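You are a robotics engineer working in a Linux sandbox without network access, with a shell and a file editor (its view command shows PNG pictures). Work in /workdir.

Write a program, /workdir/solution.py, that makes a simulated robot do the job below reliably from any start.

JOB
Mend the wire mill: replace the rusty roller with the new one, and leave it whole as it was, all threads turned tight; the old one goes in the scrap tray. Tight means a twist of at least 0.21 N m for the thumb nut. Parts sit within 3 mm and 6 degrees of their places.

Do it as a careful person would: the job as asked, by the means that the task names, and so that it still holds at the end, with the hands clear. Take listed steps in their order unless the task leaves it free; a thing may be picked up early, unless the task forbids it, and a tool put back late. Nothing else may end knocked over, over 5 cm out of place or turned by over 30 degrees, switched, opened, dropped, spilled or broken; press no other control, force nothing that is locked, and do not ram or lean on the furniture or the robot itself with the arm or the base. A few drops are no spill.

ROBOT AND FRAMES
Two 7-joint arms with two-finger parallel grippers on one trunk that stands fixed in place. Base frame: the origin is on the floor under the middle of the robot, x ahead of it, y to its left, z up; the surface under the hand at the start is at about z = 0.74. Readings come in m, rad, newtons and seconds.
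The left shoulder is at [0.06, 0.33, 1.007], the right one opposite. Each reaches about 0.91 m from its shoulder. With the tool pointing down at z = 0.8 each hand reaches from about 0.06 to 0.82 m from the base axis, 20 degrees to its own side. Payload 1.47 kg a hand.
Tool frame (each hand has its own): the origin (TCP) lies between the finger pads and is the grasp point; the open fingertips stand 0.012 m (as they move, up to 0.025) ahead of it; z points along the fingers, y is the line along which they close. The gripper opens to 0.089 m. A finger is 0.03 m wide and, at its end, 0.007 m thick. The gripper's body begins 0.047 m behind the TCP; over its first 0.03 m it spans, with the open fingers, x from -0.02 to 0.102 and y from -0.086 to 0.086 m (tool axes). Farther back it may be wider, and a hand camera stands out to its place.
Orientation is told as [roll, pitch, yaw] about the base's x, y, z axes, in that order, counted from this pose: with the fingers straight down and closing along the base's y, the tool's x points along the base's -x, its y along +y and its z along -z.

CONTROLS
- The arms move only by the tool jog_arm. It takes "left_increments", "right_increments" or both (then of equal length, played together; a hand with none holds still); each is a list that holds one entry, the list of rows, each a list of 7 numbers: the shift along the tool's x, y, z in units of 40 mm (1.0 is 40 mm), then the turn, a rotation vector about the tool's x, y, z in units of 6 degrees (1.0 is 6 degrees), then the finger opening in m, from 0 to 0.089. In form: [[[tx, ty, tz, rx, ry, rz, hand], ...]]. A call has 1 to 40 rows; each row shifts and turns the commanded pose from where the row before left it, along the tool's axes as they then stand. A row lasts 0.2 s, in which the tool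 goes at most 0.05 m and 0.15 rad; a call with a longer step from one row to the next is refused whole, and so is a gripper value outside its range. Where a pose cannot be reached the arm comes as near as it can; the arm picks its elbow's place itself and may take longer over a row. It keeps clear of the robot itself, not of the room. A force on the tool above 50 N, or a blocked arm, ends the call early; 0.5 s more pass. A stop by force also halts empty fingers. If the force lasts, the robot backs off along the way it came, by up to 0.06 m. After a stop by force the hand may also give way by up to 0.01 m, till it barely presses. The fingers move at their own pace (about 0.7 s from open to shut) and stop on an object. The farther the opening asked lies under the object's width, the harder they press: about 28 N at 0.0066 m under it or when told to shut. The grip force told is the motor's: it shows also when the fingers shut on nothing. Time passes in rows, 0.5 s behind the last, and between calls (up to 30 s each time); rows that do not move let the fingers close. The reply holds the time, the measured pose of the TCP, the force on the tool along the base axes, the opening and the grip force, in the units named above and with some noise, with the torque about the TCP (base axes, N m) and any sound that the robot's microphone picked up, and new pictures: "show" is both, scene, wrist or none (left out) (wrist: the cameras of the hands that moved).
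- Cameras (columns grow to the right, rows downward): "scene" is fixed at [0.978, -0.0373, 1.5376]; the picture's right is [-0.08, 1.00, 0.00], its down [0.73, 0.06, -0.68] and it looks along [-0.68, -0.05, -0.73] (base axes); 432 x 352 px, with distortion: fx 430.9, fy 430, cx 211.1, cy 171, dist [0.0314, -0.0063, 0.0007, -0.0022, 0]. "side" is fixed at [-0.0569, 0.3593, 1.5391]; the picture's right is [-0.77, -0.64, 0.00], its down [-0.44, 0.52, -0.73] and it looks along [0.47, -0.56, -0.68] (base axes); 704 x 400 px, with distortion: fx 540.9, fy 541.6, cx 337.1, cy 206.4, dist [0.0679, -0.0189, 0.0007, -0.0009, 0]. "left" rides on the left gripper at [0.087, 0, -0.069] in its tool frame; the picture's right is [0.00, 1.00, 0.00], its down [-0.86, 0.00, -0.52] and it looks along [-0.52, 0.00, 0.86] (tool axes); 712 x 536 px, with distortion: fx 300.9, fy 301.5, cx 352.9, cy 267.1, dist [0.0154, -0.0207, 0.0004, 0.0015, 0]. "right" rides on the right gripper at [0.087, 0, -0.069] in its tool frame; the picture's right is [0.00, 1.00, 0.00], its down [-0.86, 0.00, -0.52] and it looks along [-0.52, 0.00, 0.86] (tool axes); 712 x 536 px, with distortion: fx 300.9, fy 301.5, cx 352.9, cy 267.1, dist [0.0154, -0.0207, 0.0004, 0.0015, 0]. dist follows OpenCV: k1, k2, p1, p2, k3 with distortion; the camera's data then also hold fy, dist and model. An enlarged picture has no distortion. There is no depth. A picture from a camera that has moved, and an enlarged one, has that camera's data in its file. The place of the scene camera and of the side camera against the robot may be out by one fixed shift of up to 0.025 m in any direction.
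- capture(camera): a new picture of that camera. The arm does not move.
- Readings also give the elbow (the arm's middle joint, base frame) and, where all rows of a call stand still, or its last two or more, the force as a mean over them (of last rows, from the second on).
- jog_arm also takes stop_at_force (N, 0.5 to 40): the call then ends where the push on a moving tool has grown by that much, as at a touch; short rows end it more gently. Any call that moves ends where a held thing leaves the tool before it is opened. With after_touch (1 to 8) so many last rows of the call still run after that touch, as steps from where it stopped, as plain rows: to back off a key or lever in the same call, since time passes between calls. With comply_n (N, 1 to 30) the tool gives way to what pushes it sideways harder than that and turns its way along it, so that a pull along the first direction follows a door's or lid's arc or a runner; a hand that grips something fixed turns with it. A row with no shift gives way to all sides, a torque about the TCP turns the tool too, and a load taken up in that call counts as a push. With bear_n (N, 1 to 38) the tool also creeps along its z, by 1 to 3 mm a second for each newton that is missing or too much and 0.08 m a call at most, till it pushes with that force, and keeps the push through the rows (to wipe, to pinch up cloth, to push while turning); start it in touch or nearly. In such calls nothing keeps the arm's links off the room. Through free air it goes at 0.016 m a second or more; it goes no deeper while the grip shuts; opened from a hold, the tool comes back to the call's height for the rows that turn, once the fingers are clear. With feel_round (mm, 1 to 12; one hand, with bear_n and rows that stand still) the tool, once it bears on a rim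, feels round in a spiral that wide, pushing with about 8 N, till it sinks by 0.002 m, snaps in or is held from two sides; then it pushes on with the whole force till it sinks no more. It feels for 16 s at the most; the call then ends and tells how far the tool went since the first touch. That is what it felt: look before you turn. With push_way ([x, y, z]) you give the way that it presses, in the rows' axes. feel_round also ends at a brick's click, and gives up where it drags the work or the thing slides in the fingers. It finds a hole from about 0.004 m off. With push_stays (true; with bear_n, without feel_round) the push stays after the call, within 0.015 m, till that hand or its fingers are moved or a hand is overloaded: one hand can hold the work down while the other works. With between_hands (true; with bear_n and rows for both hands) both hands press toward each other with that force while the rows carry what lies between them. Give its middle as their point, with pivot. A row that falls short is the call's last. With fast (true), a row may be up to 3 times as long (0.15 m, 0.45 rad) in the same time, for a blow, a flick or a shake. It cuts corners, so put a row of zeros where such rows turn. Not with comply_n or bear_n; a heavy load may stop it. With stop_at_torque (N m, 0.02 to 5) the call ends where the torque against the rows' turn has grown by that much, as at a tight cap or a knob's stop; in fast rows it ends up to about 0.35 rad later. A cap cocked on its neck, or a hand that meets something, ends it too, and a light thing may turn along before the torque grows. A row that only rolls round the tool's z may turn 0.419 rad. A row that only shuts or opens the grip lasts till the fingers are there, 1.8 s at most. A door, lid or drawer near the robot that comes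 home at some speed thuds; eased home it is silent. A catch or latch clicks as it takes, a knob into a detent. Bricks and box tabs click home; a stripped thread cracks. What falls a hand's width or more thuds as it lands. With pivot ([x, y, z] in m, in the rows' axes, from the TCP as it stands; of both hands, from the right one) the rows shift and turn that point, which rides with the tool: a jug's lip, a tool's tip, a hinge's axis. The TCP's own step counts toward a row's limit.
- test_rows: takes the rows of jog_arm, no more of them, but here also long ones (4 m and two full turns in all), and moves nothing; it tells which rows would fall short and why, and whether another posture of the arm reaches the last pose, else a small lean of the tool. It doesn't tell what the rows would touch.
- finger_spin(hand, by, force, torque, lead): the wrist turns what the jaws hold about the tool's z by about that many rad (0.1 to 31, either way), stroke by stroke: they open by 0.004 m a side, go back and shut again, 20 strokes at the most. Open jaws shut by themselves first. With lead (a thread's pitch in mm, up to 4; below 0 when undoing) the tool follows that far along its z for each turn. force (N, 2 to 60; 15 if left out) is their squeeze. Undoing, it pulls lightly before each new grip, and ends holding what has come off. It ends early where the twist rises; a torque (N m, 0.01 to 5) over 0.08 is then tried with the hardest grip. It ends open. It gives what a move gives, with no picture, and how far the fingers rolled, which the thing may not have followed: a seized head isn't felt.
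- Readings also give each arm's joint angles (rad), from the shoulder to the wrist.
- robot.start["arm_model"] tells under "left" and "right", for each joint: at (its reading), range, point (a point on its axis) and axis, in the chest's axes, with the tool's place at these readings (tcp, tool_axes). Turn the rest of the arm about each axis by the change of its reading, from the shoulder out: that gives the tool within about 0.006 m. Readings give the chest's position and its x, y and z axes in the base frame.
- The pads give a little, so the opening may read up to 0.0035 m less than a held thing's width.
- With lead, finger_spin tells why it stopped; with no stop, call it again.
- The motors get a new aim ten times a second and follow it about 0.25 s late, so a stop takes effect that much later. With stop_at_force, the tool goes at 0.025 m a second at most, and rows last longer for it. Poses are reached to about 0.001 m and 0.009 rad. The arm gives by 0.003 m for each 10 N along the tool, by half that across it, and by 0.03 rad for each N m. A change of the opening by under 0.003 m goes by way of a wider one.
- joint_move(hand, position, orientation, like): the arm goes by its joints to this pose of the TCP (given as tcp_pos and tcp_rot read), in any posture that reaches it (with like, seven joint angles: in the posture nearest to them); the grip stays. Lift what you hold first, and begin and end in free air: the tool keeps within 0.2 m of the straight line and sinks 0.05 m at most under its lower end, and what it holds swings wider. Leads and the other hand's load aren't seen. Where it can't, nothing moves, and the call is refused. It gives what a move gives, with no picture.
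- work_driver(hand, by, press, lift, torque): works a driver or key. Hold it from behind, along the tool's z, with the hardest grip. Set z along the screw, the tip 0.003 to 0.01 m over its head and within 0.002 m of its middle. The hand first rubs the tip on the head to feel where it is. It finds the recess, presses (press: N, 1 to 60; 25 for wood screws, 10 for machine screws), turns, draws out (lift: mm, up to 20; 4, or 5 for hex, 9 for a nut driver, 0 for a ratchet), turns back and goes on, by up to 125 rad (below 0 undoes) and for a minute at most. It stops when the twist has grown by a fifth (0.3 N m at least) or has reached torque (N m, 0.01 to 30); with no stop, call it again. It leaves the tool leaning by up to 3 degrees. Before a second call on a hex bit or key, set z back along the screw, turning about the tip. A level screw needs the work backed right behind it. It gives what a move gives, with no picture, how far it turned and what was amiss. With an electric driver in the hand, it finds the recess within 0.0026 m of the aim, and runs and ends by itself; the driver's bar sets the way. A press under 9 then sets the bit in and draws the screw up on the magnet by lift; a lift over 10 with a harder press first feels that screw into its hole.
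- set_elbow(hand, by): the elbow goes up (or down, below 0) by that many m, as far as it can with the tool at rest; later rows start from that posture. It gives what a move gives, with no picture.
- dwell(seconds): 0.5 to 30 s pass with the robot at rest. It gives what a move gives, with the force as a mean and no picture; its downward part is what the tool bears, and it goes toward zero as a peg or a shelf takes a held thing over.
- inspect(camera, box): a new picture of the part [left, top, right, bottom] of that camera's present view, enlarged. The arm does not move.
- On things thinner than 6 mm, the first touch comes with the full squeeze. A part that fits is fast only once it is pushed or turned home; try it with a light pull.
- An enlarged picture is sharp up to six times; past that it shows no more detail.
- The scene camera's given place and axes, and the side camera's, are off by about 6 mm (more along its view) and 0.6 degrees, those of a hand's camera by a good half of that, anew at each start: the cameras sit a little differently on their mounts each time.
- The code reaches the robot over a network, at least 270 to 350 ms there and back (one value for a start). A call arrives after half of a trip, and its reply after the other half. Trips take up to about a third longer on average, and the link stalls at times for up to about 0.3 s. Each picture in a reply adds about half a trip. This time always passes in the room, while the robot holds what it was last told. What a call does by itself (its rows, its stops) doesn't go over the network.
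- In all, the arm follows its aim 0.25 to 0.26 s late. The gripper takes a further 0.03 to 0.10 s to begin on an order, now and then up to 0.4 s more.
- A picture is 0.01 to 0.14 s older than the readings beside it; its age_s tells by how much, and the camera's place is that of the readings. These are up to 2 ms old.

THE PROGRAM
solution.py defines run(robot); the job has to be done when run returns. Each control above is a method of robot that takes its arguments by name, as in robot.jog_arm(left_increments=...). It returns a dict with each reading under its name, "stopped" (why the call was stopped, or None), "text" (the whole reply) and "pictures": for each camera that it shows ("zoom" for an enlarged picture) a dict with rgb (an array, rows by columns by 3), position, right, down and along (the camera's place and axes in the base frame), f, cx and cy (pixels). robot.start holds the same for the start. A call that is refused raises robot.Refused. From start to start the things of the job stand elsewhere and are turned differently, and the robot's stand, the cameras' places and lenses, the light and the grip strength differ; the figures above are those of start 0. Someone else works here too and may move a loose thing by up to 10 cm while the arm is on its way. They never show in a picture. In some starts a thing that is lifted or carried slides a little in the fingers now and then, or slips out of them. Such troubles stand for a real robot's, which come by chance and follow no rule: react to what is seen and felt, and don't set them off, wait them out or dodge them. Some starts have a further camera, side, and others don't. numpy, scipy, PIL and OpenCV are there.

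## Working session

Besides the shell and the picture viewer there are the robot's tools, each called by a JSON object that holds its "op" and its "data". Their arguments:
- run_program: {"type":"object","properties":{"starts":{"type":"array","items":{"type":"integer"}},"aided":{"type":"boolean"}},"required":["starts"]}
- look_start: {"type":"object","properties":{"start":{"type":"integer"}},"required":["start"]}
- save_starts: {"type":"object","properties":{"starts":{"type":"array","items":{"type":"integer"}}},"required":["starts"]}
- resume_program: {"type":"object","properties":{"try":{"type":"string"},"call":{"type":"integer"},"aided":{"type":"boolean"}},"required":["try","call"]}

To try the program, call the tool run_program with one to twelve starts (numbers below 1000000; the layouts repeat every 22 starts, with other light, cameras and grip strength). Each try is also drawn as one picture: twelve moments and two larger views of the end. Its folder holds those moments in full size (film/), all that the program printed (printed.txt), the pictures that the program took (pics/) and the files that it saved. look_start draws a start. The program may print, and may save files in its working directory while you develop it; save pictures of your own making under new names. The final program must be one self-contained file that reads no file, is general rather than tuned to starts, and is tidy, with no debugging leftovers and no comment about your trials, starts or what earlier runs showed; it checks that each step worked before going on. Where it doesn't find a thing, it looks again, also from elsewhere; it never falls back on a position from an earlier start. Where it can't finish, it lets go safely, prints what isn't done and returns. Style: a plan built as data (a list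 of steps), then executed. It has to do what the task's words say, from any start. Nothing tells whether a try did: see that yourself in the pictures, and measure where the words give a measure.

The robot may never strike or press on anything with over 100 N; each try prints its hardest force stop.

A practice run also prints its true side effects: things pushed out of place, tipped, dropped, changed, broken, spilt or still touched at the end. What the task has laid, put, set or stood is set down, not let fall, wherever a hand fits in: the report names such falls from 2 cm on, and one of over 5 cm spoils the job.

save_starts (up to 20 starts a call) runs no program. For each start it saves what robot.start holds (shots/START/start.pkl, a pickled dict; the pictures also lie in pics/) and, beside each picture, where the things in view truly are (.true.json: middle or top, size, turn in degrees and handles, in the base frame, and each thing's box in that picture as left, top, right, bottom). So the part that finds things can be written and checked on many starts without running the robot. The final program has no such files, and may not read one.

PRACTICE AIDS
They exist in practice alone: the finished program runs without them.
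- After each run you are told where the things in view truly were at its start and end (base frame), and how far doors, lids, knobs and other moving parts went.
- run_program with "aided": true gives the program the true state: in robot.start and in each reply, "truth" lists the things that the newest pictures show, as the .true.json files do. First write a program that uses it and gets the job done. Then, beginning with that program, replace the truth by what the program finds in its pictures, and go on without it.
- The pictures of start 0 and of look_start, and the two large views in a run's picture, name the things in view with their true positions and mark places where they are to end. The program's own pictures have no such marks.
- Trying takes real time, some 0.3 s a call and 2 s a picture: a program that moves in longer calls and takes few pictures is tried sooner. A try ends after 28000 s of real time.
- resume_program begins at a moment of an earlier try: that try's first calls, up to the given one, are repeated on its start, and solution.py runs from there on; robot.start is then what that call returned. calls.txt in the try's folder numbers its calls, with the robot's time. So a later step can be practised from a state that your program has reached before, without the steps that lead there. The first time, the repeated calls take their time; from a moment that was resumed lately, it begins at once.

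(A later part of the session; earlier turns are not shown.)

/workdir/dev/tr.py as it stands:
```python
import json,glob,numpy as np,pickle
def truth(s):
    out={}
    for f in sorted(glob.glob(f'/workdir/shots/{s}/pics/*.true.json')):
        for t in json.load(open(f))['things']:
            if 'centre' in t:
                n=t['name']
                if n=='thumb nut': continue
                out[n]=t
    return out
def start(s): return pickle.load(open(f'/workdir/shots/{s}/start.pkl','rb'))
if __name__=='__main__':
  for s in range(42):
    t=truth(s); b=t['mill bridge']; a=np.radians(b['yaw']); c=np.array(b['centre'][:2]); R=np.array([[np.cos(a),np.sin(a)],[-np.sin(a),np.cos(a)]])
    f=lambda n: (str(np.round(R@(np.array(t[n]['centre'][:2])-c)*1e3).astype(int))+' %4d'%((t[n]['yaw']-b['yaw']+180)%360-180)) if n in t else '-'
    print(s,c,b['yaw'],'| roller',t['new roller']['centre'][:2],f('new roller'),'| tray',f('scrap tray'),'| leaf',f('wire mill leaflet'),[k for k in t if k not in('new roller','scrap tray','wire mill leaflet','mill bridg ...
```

View /workdir/runs/021_start3/film.png

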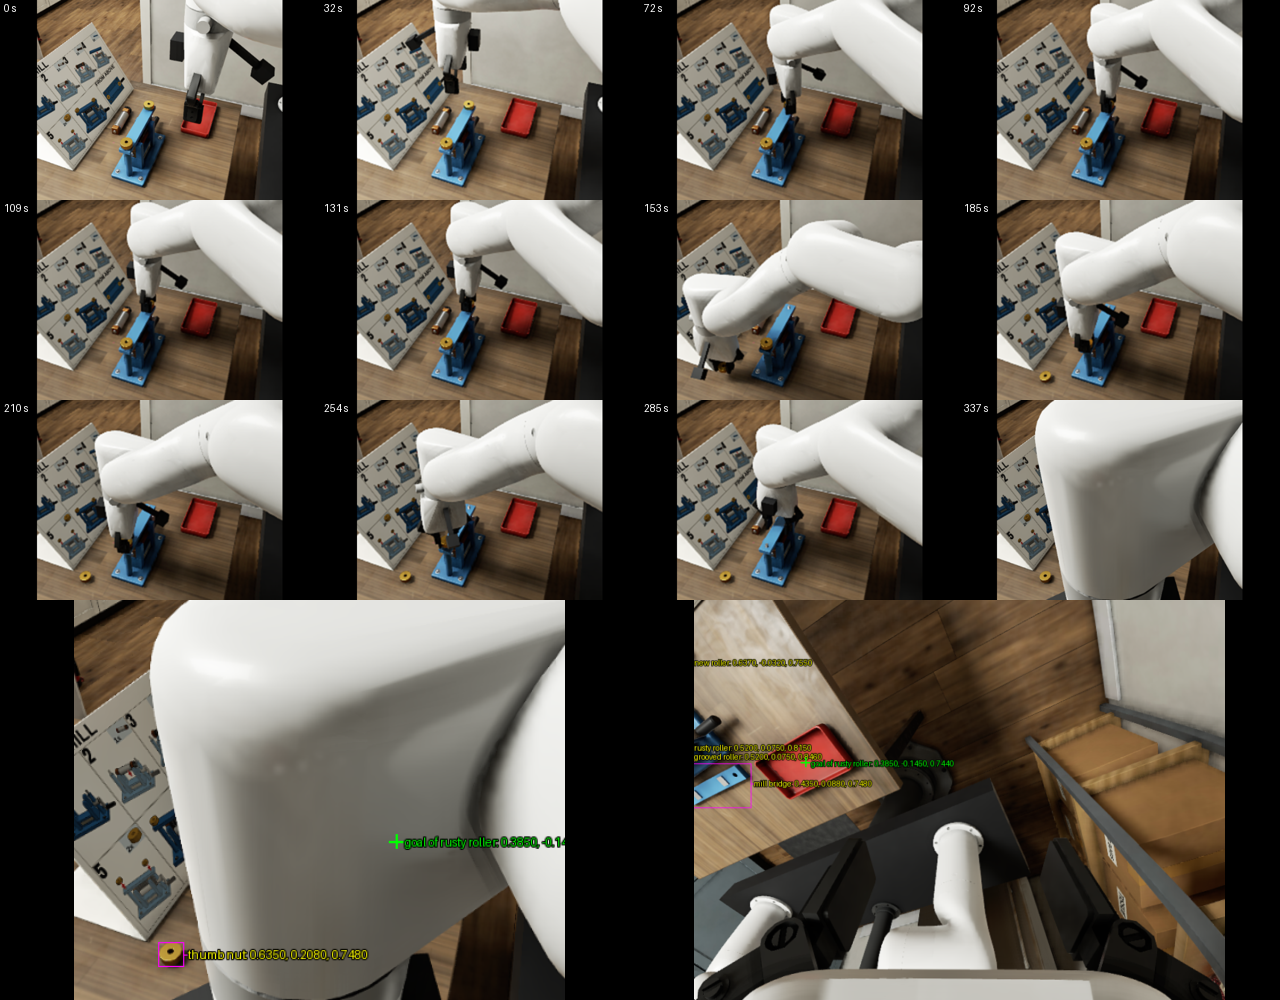

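```bash
cd /workdir; grep -n -B14 -A8 -m1 "TROUBLE" runs/021_start3/log.txt | grep -v " sight " | cut -c1-230; grep -n "fallen\|search\|truth mill bridge" runs/021_start3/log.txt | tail -12 | cut -c1-230; echo; grep -v " sight " runs/021_start0/log.txt | grep -n -B12 -A25 "TROUBLE" | cut -c1-200
```

```text
239- 279.6 #102     jog l 2  [0.5189, 0.0815, 0.9614] [-0.1 -0.2 89.8] F [0.1, -0.1, 0.2] Tz -0.02 w 0.0479 0.0 q [ 0.13  0.19  0.4   1.84 -0.09  1.13 -1.02] 
240- 280.6 #103     jog l 1  [0.5212, 0.0806, 0.9619] [ 0.4  0.  89.8] F [-0.1, 0.0, 0.6] Tz -0.02 w 0.0479 0.1 q [ 0.13  0.2   0.4   1.82 -0.08  1.14 -1.02] 
241- 280.6 #103 settle [ 0.467 -0.279  0.1   -0.401 -0.     0.043]
242- 284.4 #104     jog l 15 {'stop_at_force': 5} [0.5211, 0.0805, 0.8863] [-0.1 -0.2 89.8] F [-0.1, 0.7, 0.0] Tz -0.03 w 0.0479 0.1 q [ 0.14  0.28  0.38  1.94 -0.13  0.94 -0.98] 
243- 285.4 #105     jog l 1  [0.5212, 0.0804, 0.8866] [-0.1 -0.1 89.8] F [0.4, -0.9, 0.7] Tz 0.04 w 0.0479 0.1 q [ 0.14  0.28  0.38  1.94 -0.13  0.94 -0.98] 
244- 286.5 #106     jog l 1  [0.521, 0.0817, 0.8874] [ 0.1  0.5 89.9] F [0.5, -0.3, 0.1] Tz -0.02 w 0.0479 0.1 q [ 0.14  0.28  0.38  1.95 -0.12  0.93 -1.  ] 
245- 287.5 #107     jog l 1  [0.5206, 0.0813, 0.8864] [-0.2 -0.2 89.9] F [-0.2, -0.7, -0.6] Tz -0.02 w 0.0479 0.0 q [ 0.14  0.28  0.38  1.95 -0.13  0.93 -0.98] 
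246- 288.5 #108     jog l 1  [0.5212, 0.0809, 0.8876] [ 0.3  0.  89.9] F [0.6, 0.0, 0.8] Tz -0.01 w 0.0479 0.0 q [ 0.14  0.28  0.38  1.94 -0.13  0.94 -0.99] 
247- 288.5 #108 settle [ 0.167 -0.278 -0.6   -0.286  0.    -0.071]
248- 289.9 #109     jog l 1  [0.5209, 0.0805, 0.8878] [ 0.3  0.  89.8] F [-1.0, 0.9, -0.2] Tz -0.03 w 0.0319 27.9 q [ 0.14  0.29  0.38  1.94 -0.13  0.95 -0.99] 
249- 291.9 #110     jog l 6 {'stop_at_force': 16} [0.5206, 0.0812, 0.9129] [ 0.3  0.  89.8] F [0.2, -0.2, -4.9] Tz -0.03 w 0.0319 27.8 q [ 0.14  0.25  0.39  1.91 -0.11  1.01 -1.  ] 
250- 291.9 #110 spot bridge [-0.005 -0.11   0.01  -0.    -0.     0.   ]
251- 291.9 #110 travel left lack 0.0000 rows 7 top 0.924 [16. 19. 18. 24.] [ 0.427 -0.608  0.807  2.175]
252- 295.2 #111     jog l 9  [0.417, 0.0852, 0.8681] [ 0.7 -0.2 89.8] F [-0.8, 0.2, -2.6] Tz 0.01 w 0.0198 0.0 q [ 0.16  0.03  0.44  2.32 -0.01  0.81 -0.96] stopped in row 8 (left hand): the held thing left the tool; the commanded
253: 295.2 #111 TROUBLE lift off the bridge the bridge slipped out of the left hand
254- 295.2 #111 ===== lift off the bridge
255- 296.6 #112     jog l 1  [0.4189, 0.0844, 0.8707] [ 0.3  0.  89.9] F [0.3, 0.2, -0.4] Tz -0.03 w 0.041 0.1 q [ 0.16  0.02  0.44  2.31 -0.01  0.81 -0.97] 
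256- 298.4 #113     jog l 5  [0.419, 0.0847, 0.9465] [ 0.2  0.1 89.9] F [0.2, 0.1, -0.5] Tz 0.0 w 0.041 0.2 q [ 0.16 -0.1   0.42  2.2   0.05  1.03 -1.01] 
257- 298.4 #113 search bridge 0.00 -
258- 298.4 #113 travel left lack 0.0000 rows 8 top 1.050 [25. 26. 32. 39.] [ 0.432 -0.6    1.05   1.396]
259- 300.9 #114     jog l 8  [0.4166, 0.0859, 1.0495] [ 0.   0.1 45.6] F [0.6, -0.8, -0.3] Tz 0.01 w 0.041 0.0 q [ 0.22 -0.17  0.35  1.98  0.06  1.33 -1.8 ] 
260- 300.9 #115       truth mill bridge (0.435, 0.088, 0.748) -93.0 180
261- 300.9 #115 view left 9
3:   0.0 #0       truth mill bridge (0.52, 0.08, 0.869) -90.0 0
33:   7.3 #2 search mill 0.69 (0.5183 0.0845 0.7382 y-90 p0 r0)
69:  36.1 #10 search scrap tray 0.78 (0.3860 -0.1396 0.7399 y89 p-0 r-0)
81:  36.1 #10 search new roller 0.78 (0.6377 -0.0253 0.7552 y-87 p0 r0)
257: 298.4 #113 search bridge 0.00 -
260: 300.9 #115       truth mill bridge (0.435, 0.088, 0.748) -93.0 180
289: 300.9 #115   fallen bridge flat 0.68 free 0.81 [0.68 0.5  0.32 0.13] (0.4820 0.0781 0.7639 y90 p0 r0) (0.4811 0.0782 0.7631 y90 p-0 r10)
300: 300.9 #115   fallen bridge flat 0.67 free 0.79 [0.67 0.49 0.11 0.21] (0.4819 0.0780 0.7639 y-90 p-0 r-0) (0.4811 0.0781 0.7626 y-90 p1 r-11)
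311: 300.9 #115   fallen bridge flat 0.69 free 0.83 [0.69 0.49 0.5  0.41] (0.4822 0.0781 0.7639 y-90 p-0 r-0) (0.4829 0.0774 0.7581 y-89 p4 r-9)
312: 300.9 #115 search bridge 0.83 (0.4829 0.0774 0.7581 y-89 p4 r-9)

275- 385.4 #164     jog r 1  [0.5138, 0.1591, 0.8459] [ -0.3   0.2 -15.4] F [-0.1, 0.2, 0.2] Tz 0.02 w 0.0483 0.0 q [ 0.53  0.87  0.48  1.18 -0.39  1.18 -1.86] 
276- 385.4 #165 view right 17
277- 385.4 #165 settle [-0.579 -0.414  0.003  0.308  0.157 -0.488]
278- 390.8 #166     jog r 15 {'stop_at_force': 5} [0.5139, 0.1599, 0.7707] [  0.    0.  -15.9] F [0.0, 0.4, 0.2] Tz -0.01 w 0.0483 0.0 q [ 0.54  0.97  0.45  1.23 -0.43  1.03 -1.83] 
279- 391.8 #167     jog r 1  [0.5127, 0.1596, 0.7726] [  0.1   0.  -15.9] F [-0.1, -1.1, 0.6] Tz 0.01 w 0.0483 0.0 q [ 0.54  0.96  0.45  1.24 -0.43  1.03 -1.83] 
280- 392.9 #168     jog r 1  [0.5146, 0.1597, 0.771] [  0.    0.  -15.9] F [0.5, 0.4, -0.3] Tz -0.03 w 0.0483 0.0 q [ 0.54  0.97  0.45  1.23 -0.43  1.03 -1.83] 
281- 393.9 #169     jog r 1  [0.5128, 0.1594, 0.7726] [  0.1   0.  -15.9] F [-0.3, -0.8, 0.1] Tz 0.02 w 0.0483 0.0 q [ 0.54  0.96  0.45  1.24 -0.43  1.03 -1.83] 
282- 395.0 #170     jog r 1  [0.5139, 0.1597, 0.7711] [  0.    0.  -15.9] F [-0.4, -0.6, -0.4] Tz -0.01 w 0.0483 0.0 q [ 0.54  0.97  0.45  1.24 -0.43  1.03 -1.83] 
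283- 395.0 #170 settle [-0.39   0.131  0.7    0.     0.     0.052]
284- 396.4 #171     jog r 1  [0.5139, 0.1596, 0.7714] [  0.    0.  -15.9] F [0.2, -0.5, -0.4] Tz 0.05 w 0.0295 24.9 q [ 0.54  0.97  0.45  1.23 -0.43  1.03 -1.83] 
285- 396.4 #171 travel right lack 0.0000 rows 13 top 0.947 [34. 46. 57. 67.] [0.486 0.564 0.9   4.145]
286- 399.4 #172     jog r 18  [0.5135, 0.1065, 0.9478] [  0.1  -0.4 -31.6] F [0.9, -1.1, 0.7] Tz -0.01 w 0.0204 0.1 q [ 0.44  0.62  0.48  1.3  -0.29  1.28 -1.66] stopped in row 10 (right hand): the he
287: 399.4 #172 TROUBLE put in the new roller the new roller slipped out of the right hand
288- 399.4 #172 ===== put in the new roller
289- 400.7 #173     jog r 1  [0.5117, 0.1079, 0.9468] [  0.1  -0.3 -31.4] F [-0.5, -0.4, -0.8] Tz -0.04 w 0.0411 0.1 q [ 0.44  0.62  0.48  1.3  -0.29  1.28 -1.66] 
290- 402.7 #174     jog r 5  [0.5113, 0.1081, 1.022] [  0.1  -0.3 -31.4] F [0.3, 0.5, -0.2] Tz 0.0 w 0.0411 0.1 q [ 0.48  0.62  0.49  1.08 -0.28  1.5  -1.69] 
291- 402.7 #174 search new roller 0.00 -
292- 402.7 #174 travel right lack 0.0000 rows 36 top 1.100 [147. 205. 216. 188.] [ 0.3   -0.436  1.1    3.142]
293- 411.0 #175     jog r 36  [0.3319, -0.4568, 1.0999] [ -0.2   0.  154.6] F [0.1, -1.5, -0.2] Tz 0.02 w 0.0411 0.0 q [-0.39 -0.6  -0.03  2.19 -0.02  1.54  0.02] 
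294- 411.0 #175 travel left lack 0.0000 rows 23 top 1.100 [ 96. 156. 149. 148.] [ 0.505 -0.458  1.05   1.396]
295- 416.6 #176     jog l 23  [0.513, 0.1053, 1.0493] [ 0.2  0.3 53.6] F [0.0, -0.8, 0.2] Tz 0.04 w 0.0885 0.1 q [ 0.22  0.1   0.26  1.69 -0.02  1.36 -1.73] 
296- 416.6 #177       truth new roller (0.502, 0.158, 0.755) -21.0 0
297- 416.6 #177 view left 18
298- 416.6 #177   fallen new roller flat 0.70 free 0.70 [0.6  0.58 0.64 0.61 0.7  0.59] (0.4943 0.1538 0.7543 y-22 p-2 r-79) (0.4943 0.1538 0.7543 y-22 p-2 r-79)
299- 416.6 #177   fallen new roller flat 0.69 free 0.72 [0.58 0.66 0.63 0.66 0.6  0.69] (0.4945 0.1537 0.7548 y-21 p-0 r-79) (0.4941 0.1548 0.7546 y-20 p2 r-19)
300- 416.6 #177   fallen new roller flat 0.43 free 0.47 [0.37 0.42 0.43 0.4  0.36 0.43] (0.5640 -0.0138 0.8705 y180 p-0 r-78) (0.5522 -0.0094 0.8803 y-2 p-8 r71)
301- 416.6 #177 search new roller 0.70 (0.4943 0.1538 0.7543 y-22 p-2 r-79)
302- 416.6 #177 travel left lack 0.0000 rows 29 top 1.050 [115. 119. 119. 156.] [ 0.505 -0.458  1.05   4.887]
303- 434.4 #178     jog l 29  [0.5142, 0.1084, 1.0497] [   0.1    0.4 -106.1] F [0.7, -0.2, -0.3] Tz 0.02 w 0.0885 0.0 q [ 0.33  0.09  0.14  1.7  -0.02  1.36  1.76] 
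304- 434.4 #179 view left 19
305- 434.4 #179   fallen new roller flat 0.79 free 0.79 [0.79 0.68 0.79 0.61 0.73 0.7 ] (0.4995 0.1592 0.7552 y-22 p-0 r0) (0.4995 0.1592 0.7552 y-22 p-0 r0)
306- 434.4 #179   fallen new roller flat 0.79 free 0.84 [0.59 0.77 0.62 0.79 0.71 0.72] (0.4986 0.1562 0.7552 y-21 p0 r84) (0.4991 0.1558 0.7522 y-21 p-2 r84)
307- 434.4 #179   fallen new roller flat 0.54 free 0.56 [0.46 0.41 0.47 0.5  0.54 0.38] (0.5146 0.1498 0.7548 y159 p-0 r-80) (0.5144 0.1497 0.7535 y159 p1 r-79)
308- 434.4 #179 search new roller 0.79 (0.4995 0.1592 0.7552 y-22 p-0 r0)
309- 434.4 #179 way new roller right True 6 cost 2.42 [ 0.   0.  16.5 -0.   0.  -0. ] 0.048 -
310- 434.4 #179 travel left lack 0.0000 rows 22 top 1.100 [ 91. 149. 156. 148.] [0.3   0.436 1.1   3.142]
311- 450.6 #180     jog l 22  [0.3292, 0.4573, 1.0983] [   0.2    0.  -154.8] F [0.1, -0.1, 0.2] Tz -0.02 w 0.0885 0.1 q [ 0.05 -0.65 -0.33  2.2  -0.19  1.57  0.22] 
312- 450.6 #180 travel right lack 0.0000 rows 39 top 1.100 [130. 198. 165. 153.] [0.658 0.839 0.847 5.062]
--
378- 529.7 #219 travel right lack 0.0000 rows 11 top 0.936 [27. 48. 41. 47.] [0.353 0.202 0.841 5.033]
379- 534.0 #220     jog r 12  [0.4058, -0.2592, 0.8409] [  0.1   0.1 -60.1] F [0.0, 0.2, -0.1] Tz -0.03 w 0.0413 0.0 q [ 0.07 -0.18  0.13  2.64  0.04  0.68 -1.92] 
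380- 535.3 #221     jog r 1  [0.4059, -0.2589, 0.841] [  0.1   0.1 -60.1] F [0.1, -0.1, 0.8] Tz -0.02 w 0.0484 0.1 q [ 0.07 -0.18  0.13  2.63  0.04  0.68 -1.92] 
381- 535.3 #222 view right 26
382- 535.3 #222 settle [ 0.492  0.481  0.003 -0.155  0.079  0.018]
383- 540.2 #223     jog r 15 {'stop_at_force': 5} [0.4049, -0.259, 0.7656] [ -0.1  -0.3 -60.1] F [0.5, 0.4, 0.1] Tz -0.01 w 0.0484 0.0 q [ 0.07  0.06  0.13  2.68 -0.04  0.41 -1.86] 
384- 541.3 #224     jog r 1  [0.4064, -0.259, 0.7672] [  0.1   0.1 -60.2] F [0.1, 0.1, -0.6] Tz 0.0 w 0.0484 0.1 q [ 0.06  0.06  0.13  2.67 -0.01  0.41 -1.88] 
385- 542.4 #225     jog r 1  [0.4064, -0.2602, 0.7661] [  0.1   0.1 -60.1] F [0.2, -0.6, 0.5] Tz 0.0 w 0.0484 0.1 q [ 0.06  0.06  0.13  2.67 -0.01  0.41 -1.88] 
386- 543.5 #226     jog r 1  [0.405, -0.2589, 0.7663] [ -0.1  -0.4 -59.6] F [0.8, -0.5, 1.1] Tz -0.02 w 0.0484 0.0 q [ 0.07  0.06  0.13  2.68 -0.04  0.41 -1.87] 
387- 544.5 #227     jog r 1  [0.4068, -0.2598, 0.7667] [  0.1   0.1 -60.2] F [-0.2, 0.9, 0.0] Tz -0.02 w 0.0484 0.1 q [ 0.06  0.06  0.13  2.67 -0.01  0.41 -1.88] 
388- 544.5 #227 settle [-0.808  0.577 -0.2   -0.115  0.114  0.169]
389- 545.8 #228     jog r 1  [0.4066, -0.2598, 0.7672] [  0.1   0.1 -60.2] F [-0.3, -0.8, -0.2] Tz 0.01 w 0.0203 0.0 q [ 0.06  0.06  0.13  2.67 -0.01  0.41 -1.88] 
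390: 545.8 #228 TROUBLE put back the bridge the fingers missed the bridge
391- 545.8 #228 ===== put back the bridge
392- 547.0 #229     jog r 1  [0.4066, -0.2598, 0.7672] [  0.1   0.1 -60.2] F [-0.1, 0.0, 0.6] Tz 0.0 w 0.0412 0.0 q [ 0.06  0.06  0.13  2.67 -0.01  0.41 -1.88] 
393- 548.9 #230     jog r 5  [0.407, -0.2598, 0.8418] [  0.2   0.1 -60.2] F [1.2, -0.5, 1.2] Tz -0.01 w 0.0412 0.0 q [ 0.07 -0.18  0.13  2.63  0.04  0.68 -1.92] 
394- 548.9 #230 way bridge right True 10 cost 1.41 [ 0.   0.  16.5  0.   0.   0. ] 0.048 -
395- 550.3 #231     jog r 1  [0.4072, -0.2596, 0.842] [  0.1   0.1 -60.2] F [-0.2, 0.7, 0.3] Tz -0.04 w 0.0486 0.1 q [ 0.07 -0.18  0.13  2.63  0.04  0.69 -1.92] 
396- 550.3 #232       truth mill bridge (0.342, -0.276, 0.748) -60.0 0
397- 550.3 #232 view right 27
398- 550.3 #232 search bridge 1.05 (0.3422 -0.2756 0.7499 y-60 p-0 r-0)
399- 550.3 #232 way bridge right True 10 cost 1.41 [-0.   0.  16.5  0.   0.   0. ] 0.048 -
400- 550.3 #232 travel right lack 0.0000 rows 5 top 0.842 [ 8. 10. 10. 18.] [0.288 0.191 0.841 5.045]
401- 555.3 #233     jog r 5  [0.3422, -0.275, 0.8415] [ -0.2   0.2 -60.2] F [0.2, -0.7, 0.7] Tz 0.01 w 0.0486 0.2 q [ 0.09 -0.42  0.11  2.84  0.07  0.72 -1.95] 
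402- 555.3 #234 view right 28
403- 555.3 #234 settle [ 0.89   0.125 -0.436  0.221  0.243  0.307]
404- 560.7 #235     jog r 16 {'stop_at_force': 5} [0.3425, -0.2765, 0.7664] [  0.1   0.  -60.1] F [0.2, 0.1, 0.1] Tz -0.01 w 0.0486 0.1 q [ 0.08 -0.13  0.12  2.9   0.04  0.37 -1.94] 
405- 560.7 #235 settle [-0.592 -0.242  0.1   -0.115 -0.     0.266]
406- 561.9 #236     jog r 1  [0.3417, -0.2766, 0.7663] [ -0.2  -0.3 -60.1] F [-1.2, -0.2, -0.1] Tz 0.0 w 0.0318 27.6 q [ 0.08 -0.13  0.12  2.9   0.02  0.37 -1.92] 
407- 561.9 #236 travel right lack 0.0000 rows 13 top 0.927 [29. 42. 49. 52.] [0.486 0.564 0.923 4.141]
408- 566.4 #237     jog r 17  [0.4698, -0.0706, 0.9236] [ -0.2   0.  -90.1] F [0.4, -0.8, -5.6] Tz 0.0 w 0.0318 28.0 q [ 0.22  0.1   0.36  2.05 -0.04  1.   -0.97] 
409- 566.4 #238       truth mill bridge (0.47, -0.07, 0.905) -90.0 0
410- 566.4 #238 view right 29
411- 566.4 #238 hold bridge 0.90 [ 1.098  0.246 16.735 -0.123  0.132  0.004]
412- 568.4 #239     jog r 1  [0.4704, -0.072, 0.9149] [ -0.1   0.  -90.1] F [0.0, -0.5, -6.1] Tz 0.02 w 0.0318 27.6 q [ 0.21  0.11  0.36  2.07 -0.05  0.97 -0.97] 
413- 569.5 #240     jog r 1  [0.4699, -0.0705, 0.9142] [ -0.2  -0.5 -90.5] F [-0.1, -0.6, -4.5] Tz 0.0 w 0.0318 27.5 q [ 0.22  0.12  0.36  2.06 -0.06  0.98 -0.96] 
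414- 570.6 #241     jog r 1  [0.4704, -0.0717, 0.916] [ -0.2   0.1 -90. ] F [-0.2, -0.2, -5.6] Tz 0.01 w 0.0318 27.5 q [ 0.21  0.11  0.36  2.07 -0.04  0.97 -0.98] 
415- 571.9 #242     jog r 1  [0.471, -0.0704, 0.9147] [  0.2  -0.5 -90. ] F [-0.3, 0.1, -5.9] Tz 0.03 w 0.0318 27.6 q [ 0.22  0.12  0.36  2.06 -0.06  0.97 -0.96] 
```

```bash
cd /workdir && cat dev/common.py; sed -n 262,290p runs/021_start3/log.txt | cut -c1-150; ls runs/021_start3/pics | tail -5
```

```text
import sys,json,glob,pickle,time,os
def source(names):
    return ''.join(open(f).read() for n in names for f in sorted(glob.glob(f'/workdir/src/{n}_*.py')))
exec(compile(source(os.environ.get('MODS','ab')),'src','exec'))
np.set_printoptions(suppress=True,linewidth=170,precision=3)
from tr import truth,start
R0=np.diag([-1.,1.,-1.])
def tool(o,h):
    T=np.eye(4); T[:3,:3]=Rotation.from_euler('xyz',o[h+'_tcp_rot']).as_matrix()@R0; T[:3,3]=o[h+'_tcp_pos']; return T
def start_view(st,h): return View(st['pictures'][h],np.zeros(6),(tool(st,h),gripper(round(st[h+'_gripper_width']*1e3))))
def file_view(path,w,mount=np.zeros(6)):
    d=json.load(open(path.replace('.png','.json'))); d['rgb']=cv2.imread(path)[:,:,::-1].copy()
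    v=View(d,mount,None); C=np.eye(4); a=np.arcsin(.518); C[:3]=np.c_[[0,1,0],[-np.cos(a),0,-np.sin(a)],[-np.sin(a),0,np.cos(a)],[.087,0,-.069]]
    v.hand=(v.reported@inv(C),gripper(w)); return v
def draw(v,items,scale=1):
    im=cv2.resize(np.ascontiguousarray(v.rgb[:,:,::-1]),None,fx=scale,fy=scale,interpolation=cv2.INTER_CUBIC)
    for solids,T,bl in items:
        for u in v.outline(solids,T,bl).pixels: cv2.circle(im,tuple(int(a) for a in ((u+.5)*scale-.5)*16),13,(0,255,0),-1,cv2.LINE_AA,4)
    return im
def tile(ims,cols,path):
    h=max(i.shape[0] for i in ims); w=max(i.shape[1] for i in ims)
    ims=[cv2.copyMakeBorder(i,0,h-i.shape[0],0,w-i.shape[1],cv2.BORDER_CONSTANT) for i in ims]
    while len(ims)%cols: ims.append(ims[0]*0)
    cv2.imwrite(path,np.vstack([np.hstack(ims[i:i+cols]) for i in range(0,len(ims),cols)]))
SEATS=[(roller('rust'),(0,0,75.2)),(roller('dark'),(0,0,105.6)),(BRIDGE,(0,0,130.5)),(NUT,(79,0,147.5)),(NUT,(-79,0,147.5))]
def whole(n=5): return MILL.solids+[s.shifted(np.array(o)*MM) for sh,o in SEATS[:n] for s in sh.solids]
 300.9 #115   sight bridge edges 0.41 colours 0.88 [-5.257 -2.907  0.678  0.    -0.    -0.223]
 300.9 #115   sight bridge edges 0.41 colours 0.91 [ 4.181  1.104  3.318 -0.     0.     0.769]
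 300.9 #115   sight bridge edges 0.26 colours 0.76 [ 6.844  1.274  0.053 -0.    -0.    -3.482]
 300.9 #115   sight bridge edges 0.28 colours 0.82 [-4.009  3.129  0.847 -0.     0.    -0.114]
 300.9 #115   sight bridge edges 0.29 colours 0.73 [-3.006 -3.57   0.403  0.     0.    -0.293]
 300.9 #115   sight bridge edges 0.52 colours 0.76 [-3.009 -0.232 -1.083  0.     0.     0.045]
 300.9 #115   sight bridge edges 0.51 colours 0.76 [ 2.956  0.178 -1.021 -0.    -0.    -0.101]
 300.9 #115   sight bridge edges 0.33 colours 0.49 [-1.935 -8.897 -0.755  0.     0.    -1.135]
 300.9 #115   sight bridge edges 0.33 colours 0.51 [ 1.914  9.036 -1.218 -0.    -0.    -1.045]
 300.9 #115   sight bridge edges 0.24 colours 0.27 [-1.878 -9.164 -1.161 -0.    -0.     0.937]
 300.9 #115   sight bridge edges 0.26 colours 0.32 [ 1.79   6.762 -1.04   0.    -0.    -0.631]
 300.9 #115   sight bridge edges 0.20 colours -0.08 [-8.74   1.365 -0.537 -0.    -0.     1.582]
 300.9 #115   sight bridge edges 0.23 colours -0.17 [-0.796  2.933 -1.265 -0.    -0.    -0.254]
 300.9 #115   sight bridge edges 0.18 colours 0.00 [-6.767  7.534  1.654  0.    -0.     3.732]
 300.9 #115   sight bridge edges 0.19 colours -0.00 [-7.184  1.659  0.661  0.    -0.     2.921]
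 300.9 #115   sight bridge edges 0.18 colours -0.09 [-7.571 -4.138 -0.361  0.    -0.     2.054]
 300.9 #115   sight bridge edges 0.20 colours -0.13 [ -7.806 -10.474  -2.201   0.     -0.      1.882]
 300.9 #115   sight bridge edges 0.49 colours 0.76 [ 0.013  0.275 -0.077  0.     0.    -0.102]
 300.9 #115   sight bridge edges 0.32 colours 0.71 [ 0.121 -5.319 -0.018 -0.     0.     0.66 ]
 300.9 #115   sight bridge edges 0.27 colours 0.32 [ -2.754  -0.114 -10.653  -0.      1.378  -0.   ]
 300.9 #115   sight bridge edges 0.31 colours 0.19 [ 1.571  0.079 11.692 -0.    -0.284  0.   ]
 300.9 #115   sight bridge edges 0.62 colours 0.75 [-0.057  0.893 -0.624  9.723 -0.95  -0.242]
 300.9 #115   sight bridge edges 0.61 colours 0.75 [ 0.012  0.101 -0.003  0.705  0.078  0.006]
 300.9 #115   sight bridge edges 0.62 colours 0.75 [ 0.11   0.885 -0.838  9.911 -0.331 -0.367]
 300.9 #115   sight bridge edges 0.62 colours 0.75 [-0.067  0.068 -0.075  0.748  0.168  0.021]
 300.9 #115   sight bridge edges 0.44 colours 0.73 [ -1.183   2.308   1.627 -12.338   4.629  -0.757]
 300.9 #115   sight bridge edges 0.45 colours 0.73 [ 0.038  0.043  0.166 -1.02   0.148 -0.163]
 300.9 #115   fallen bridge flat 0.68 free 0.81 [0.68 0.5  0.32 0.13] (0.4820 0.0781 0.7639 y90 p0 r0) (0.4811 0.0782 0.7631 y90 p-0 r10)
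 300.9 #115   sight bridge edges 0.48 colours 0.76 [ 0.078 -0.318 -0.069 -0.    -0.    -0.309]
122_left.png
125_left.json
125_left.png
141_left.json
141_left.png
```

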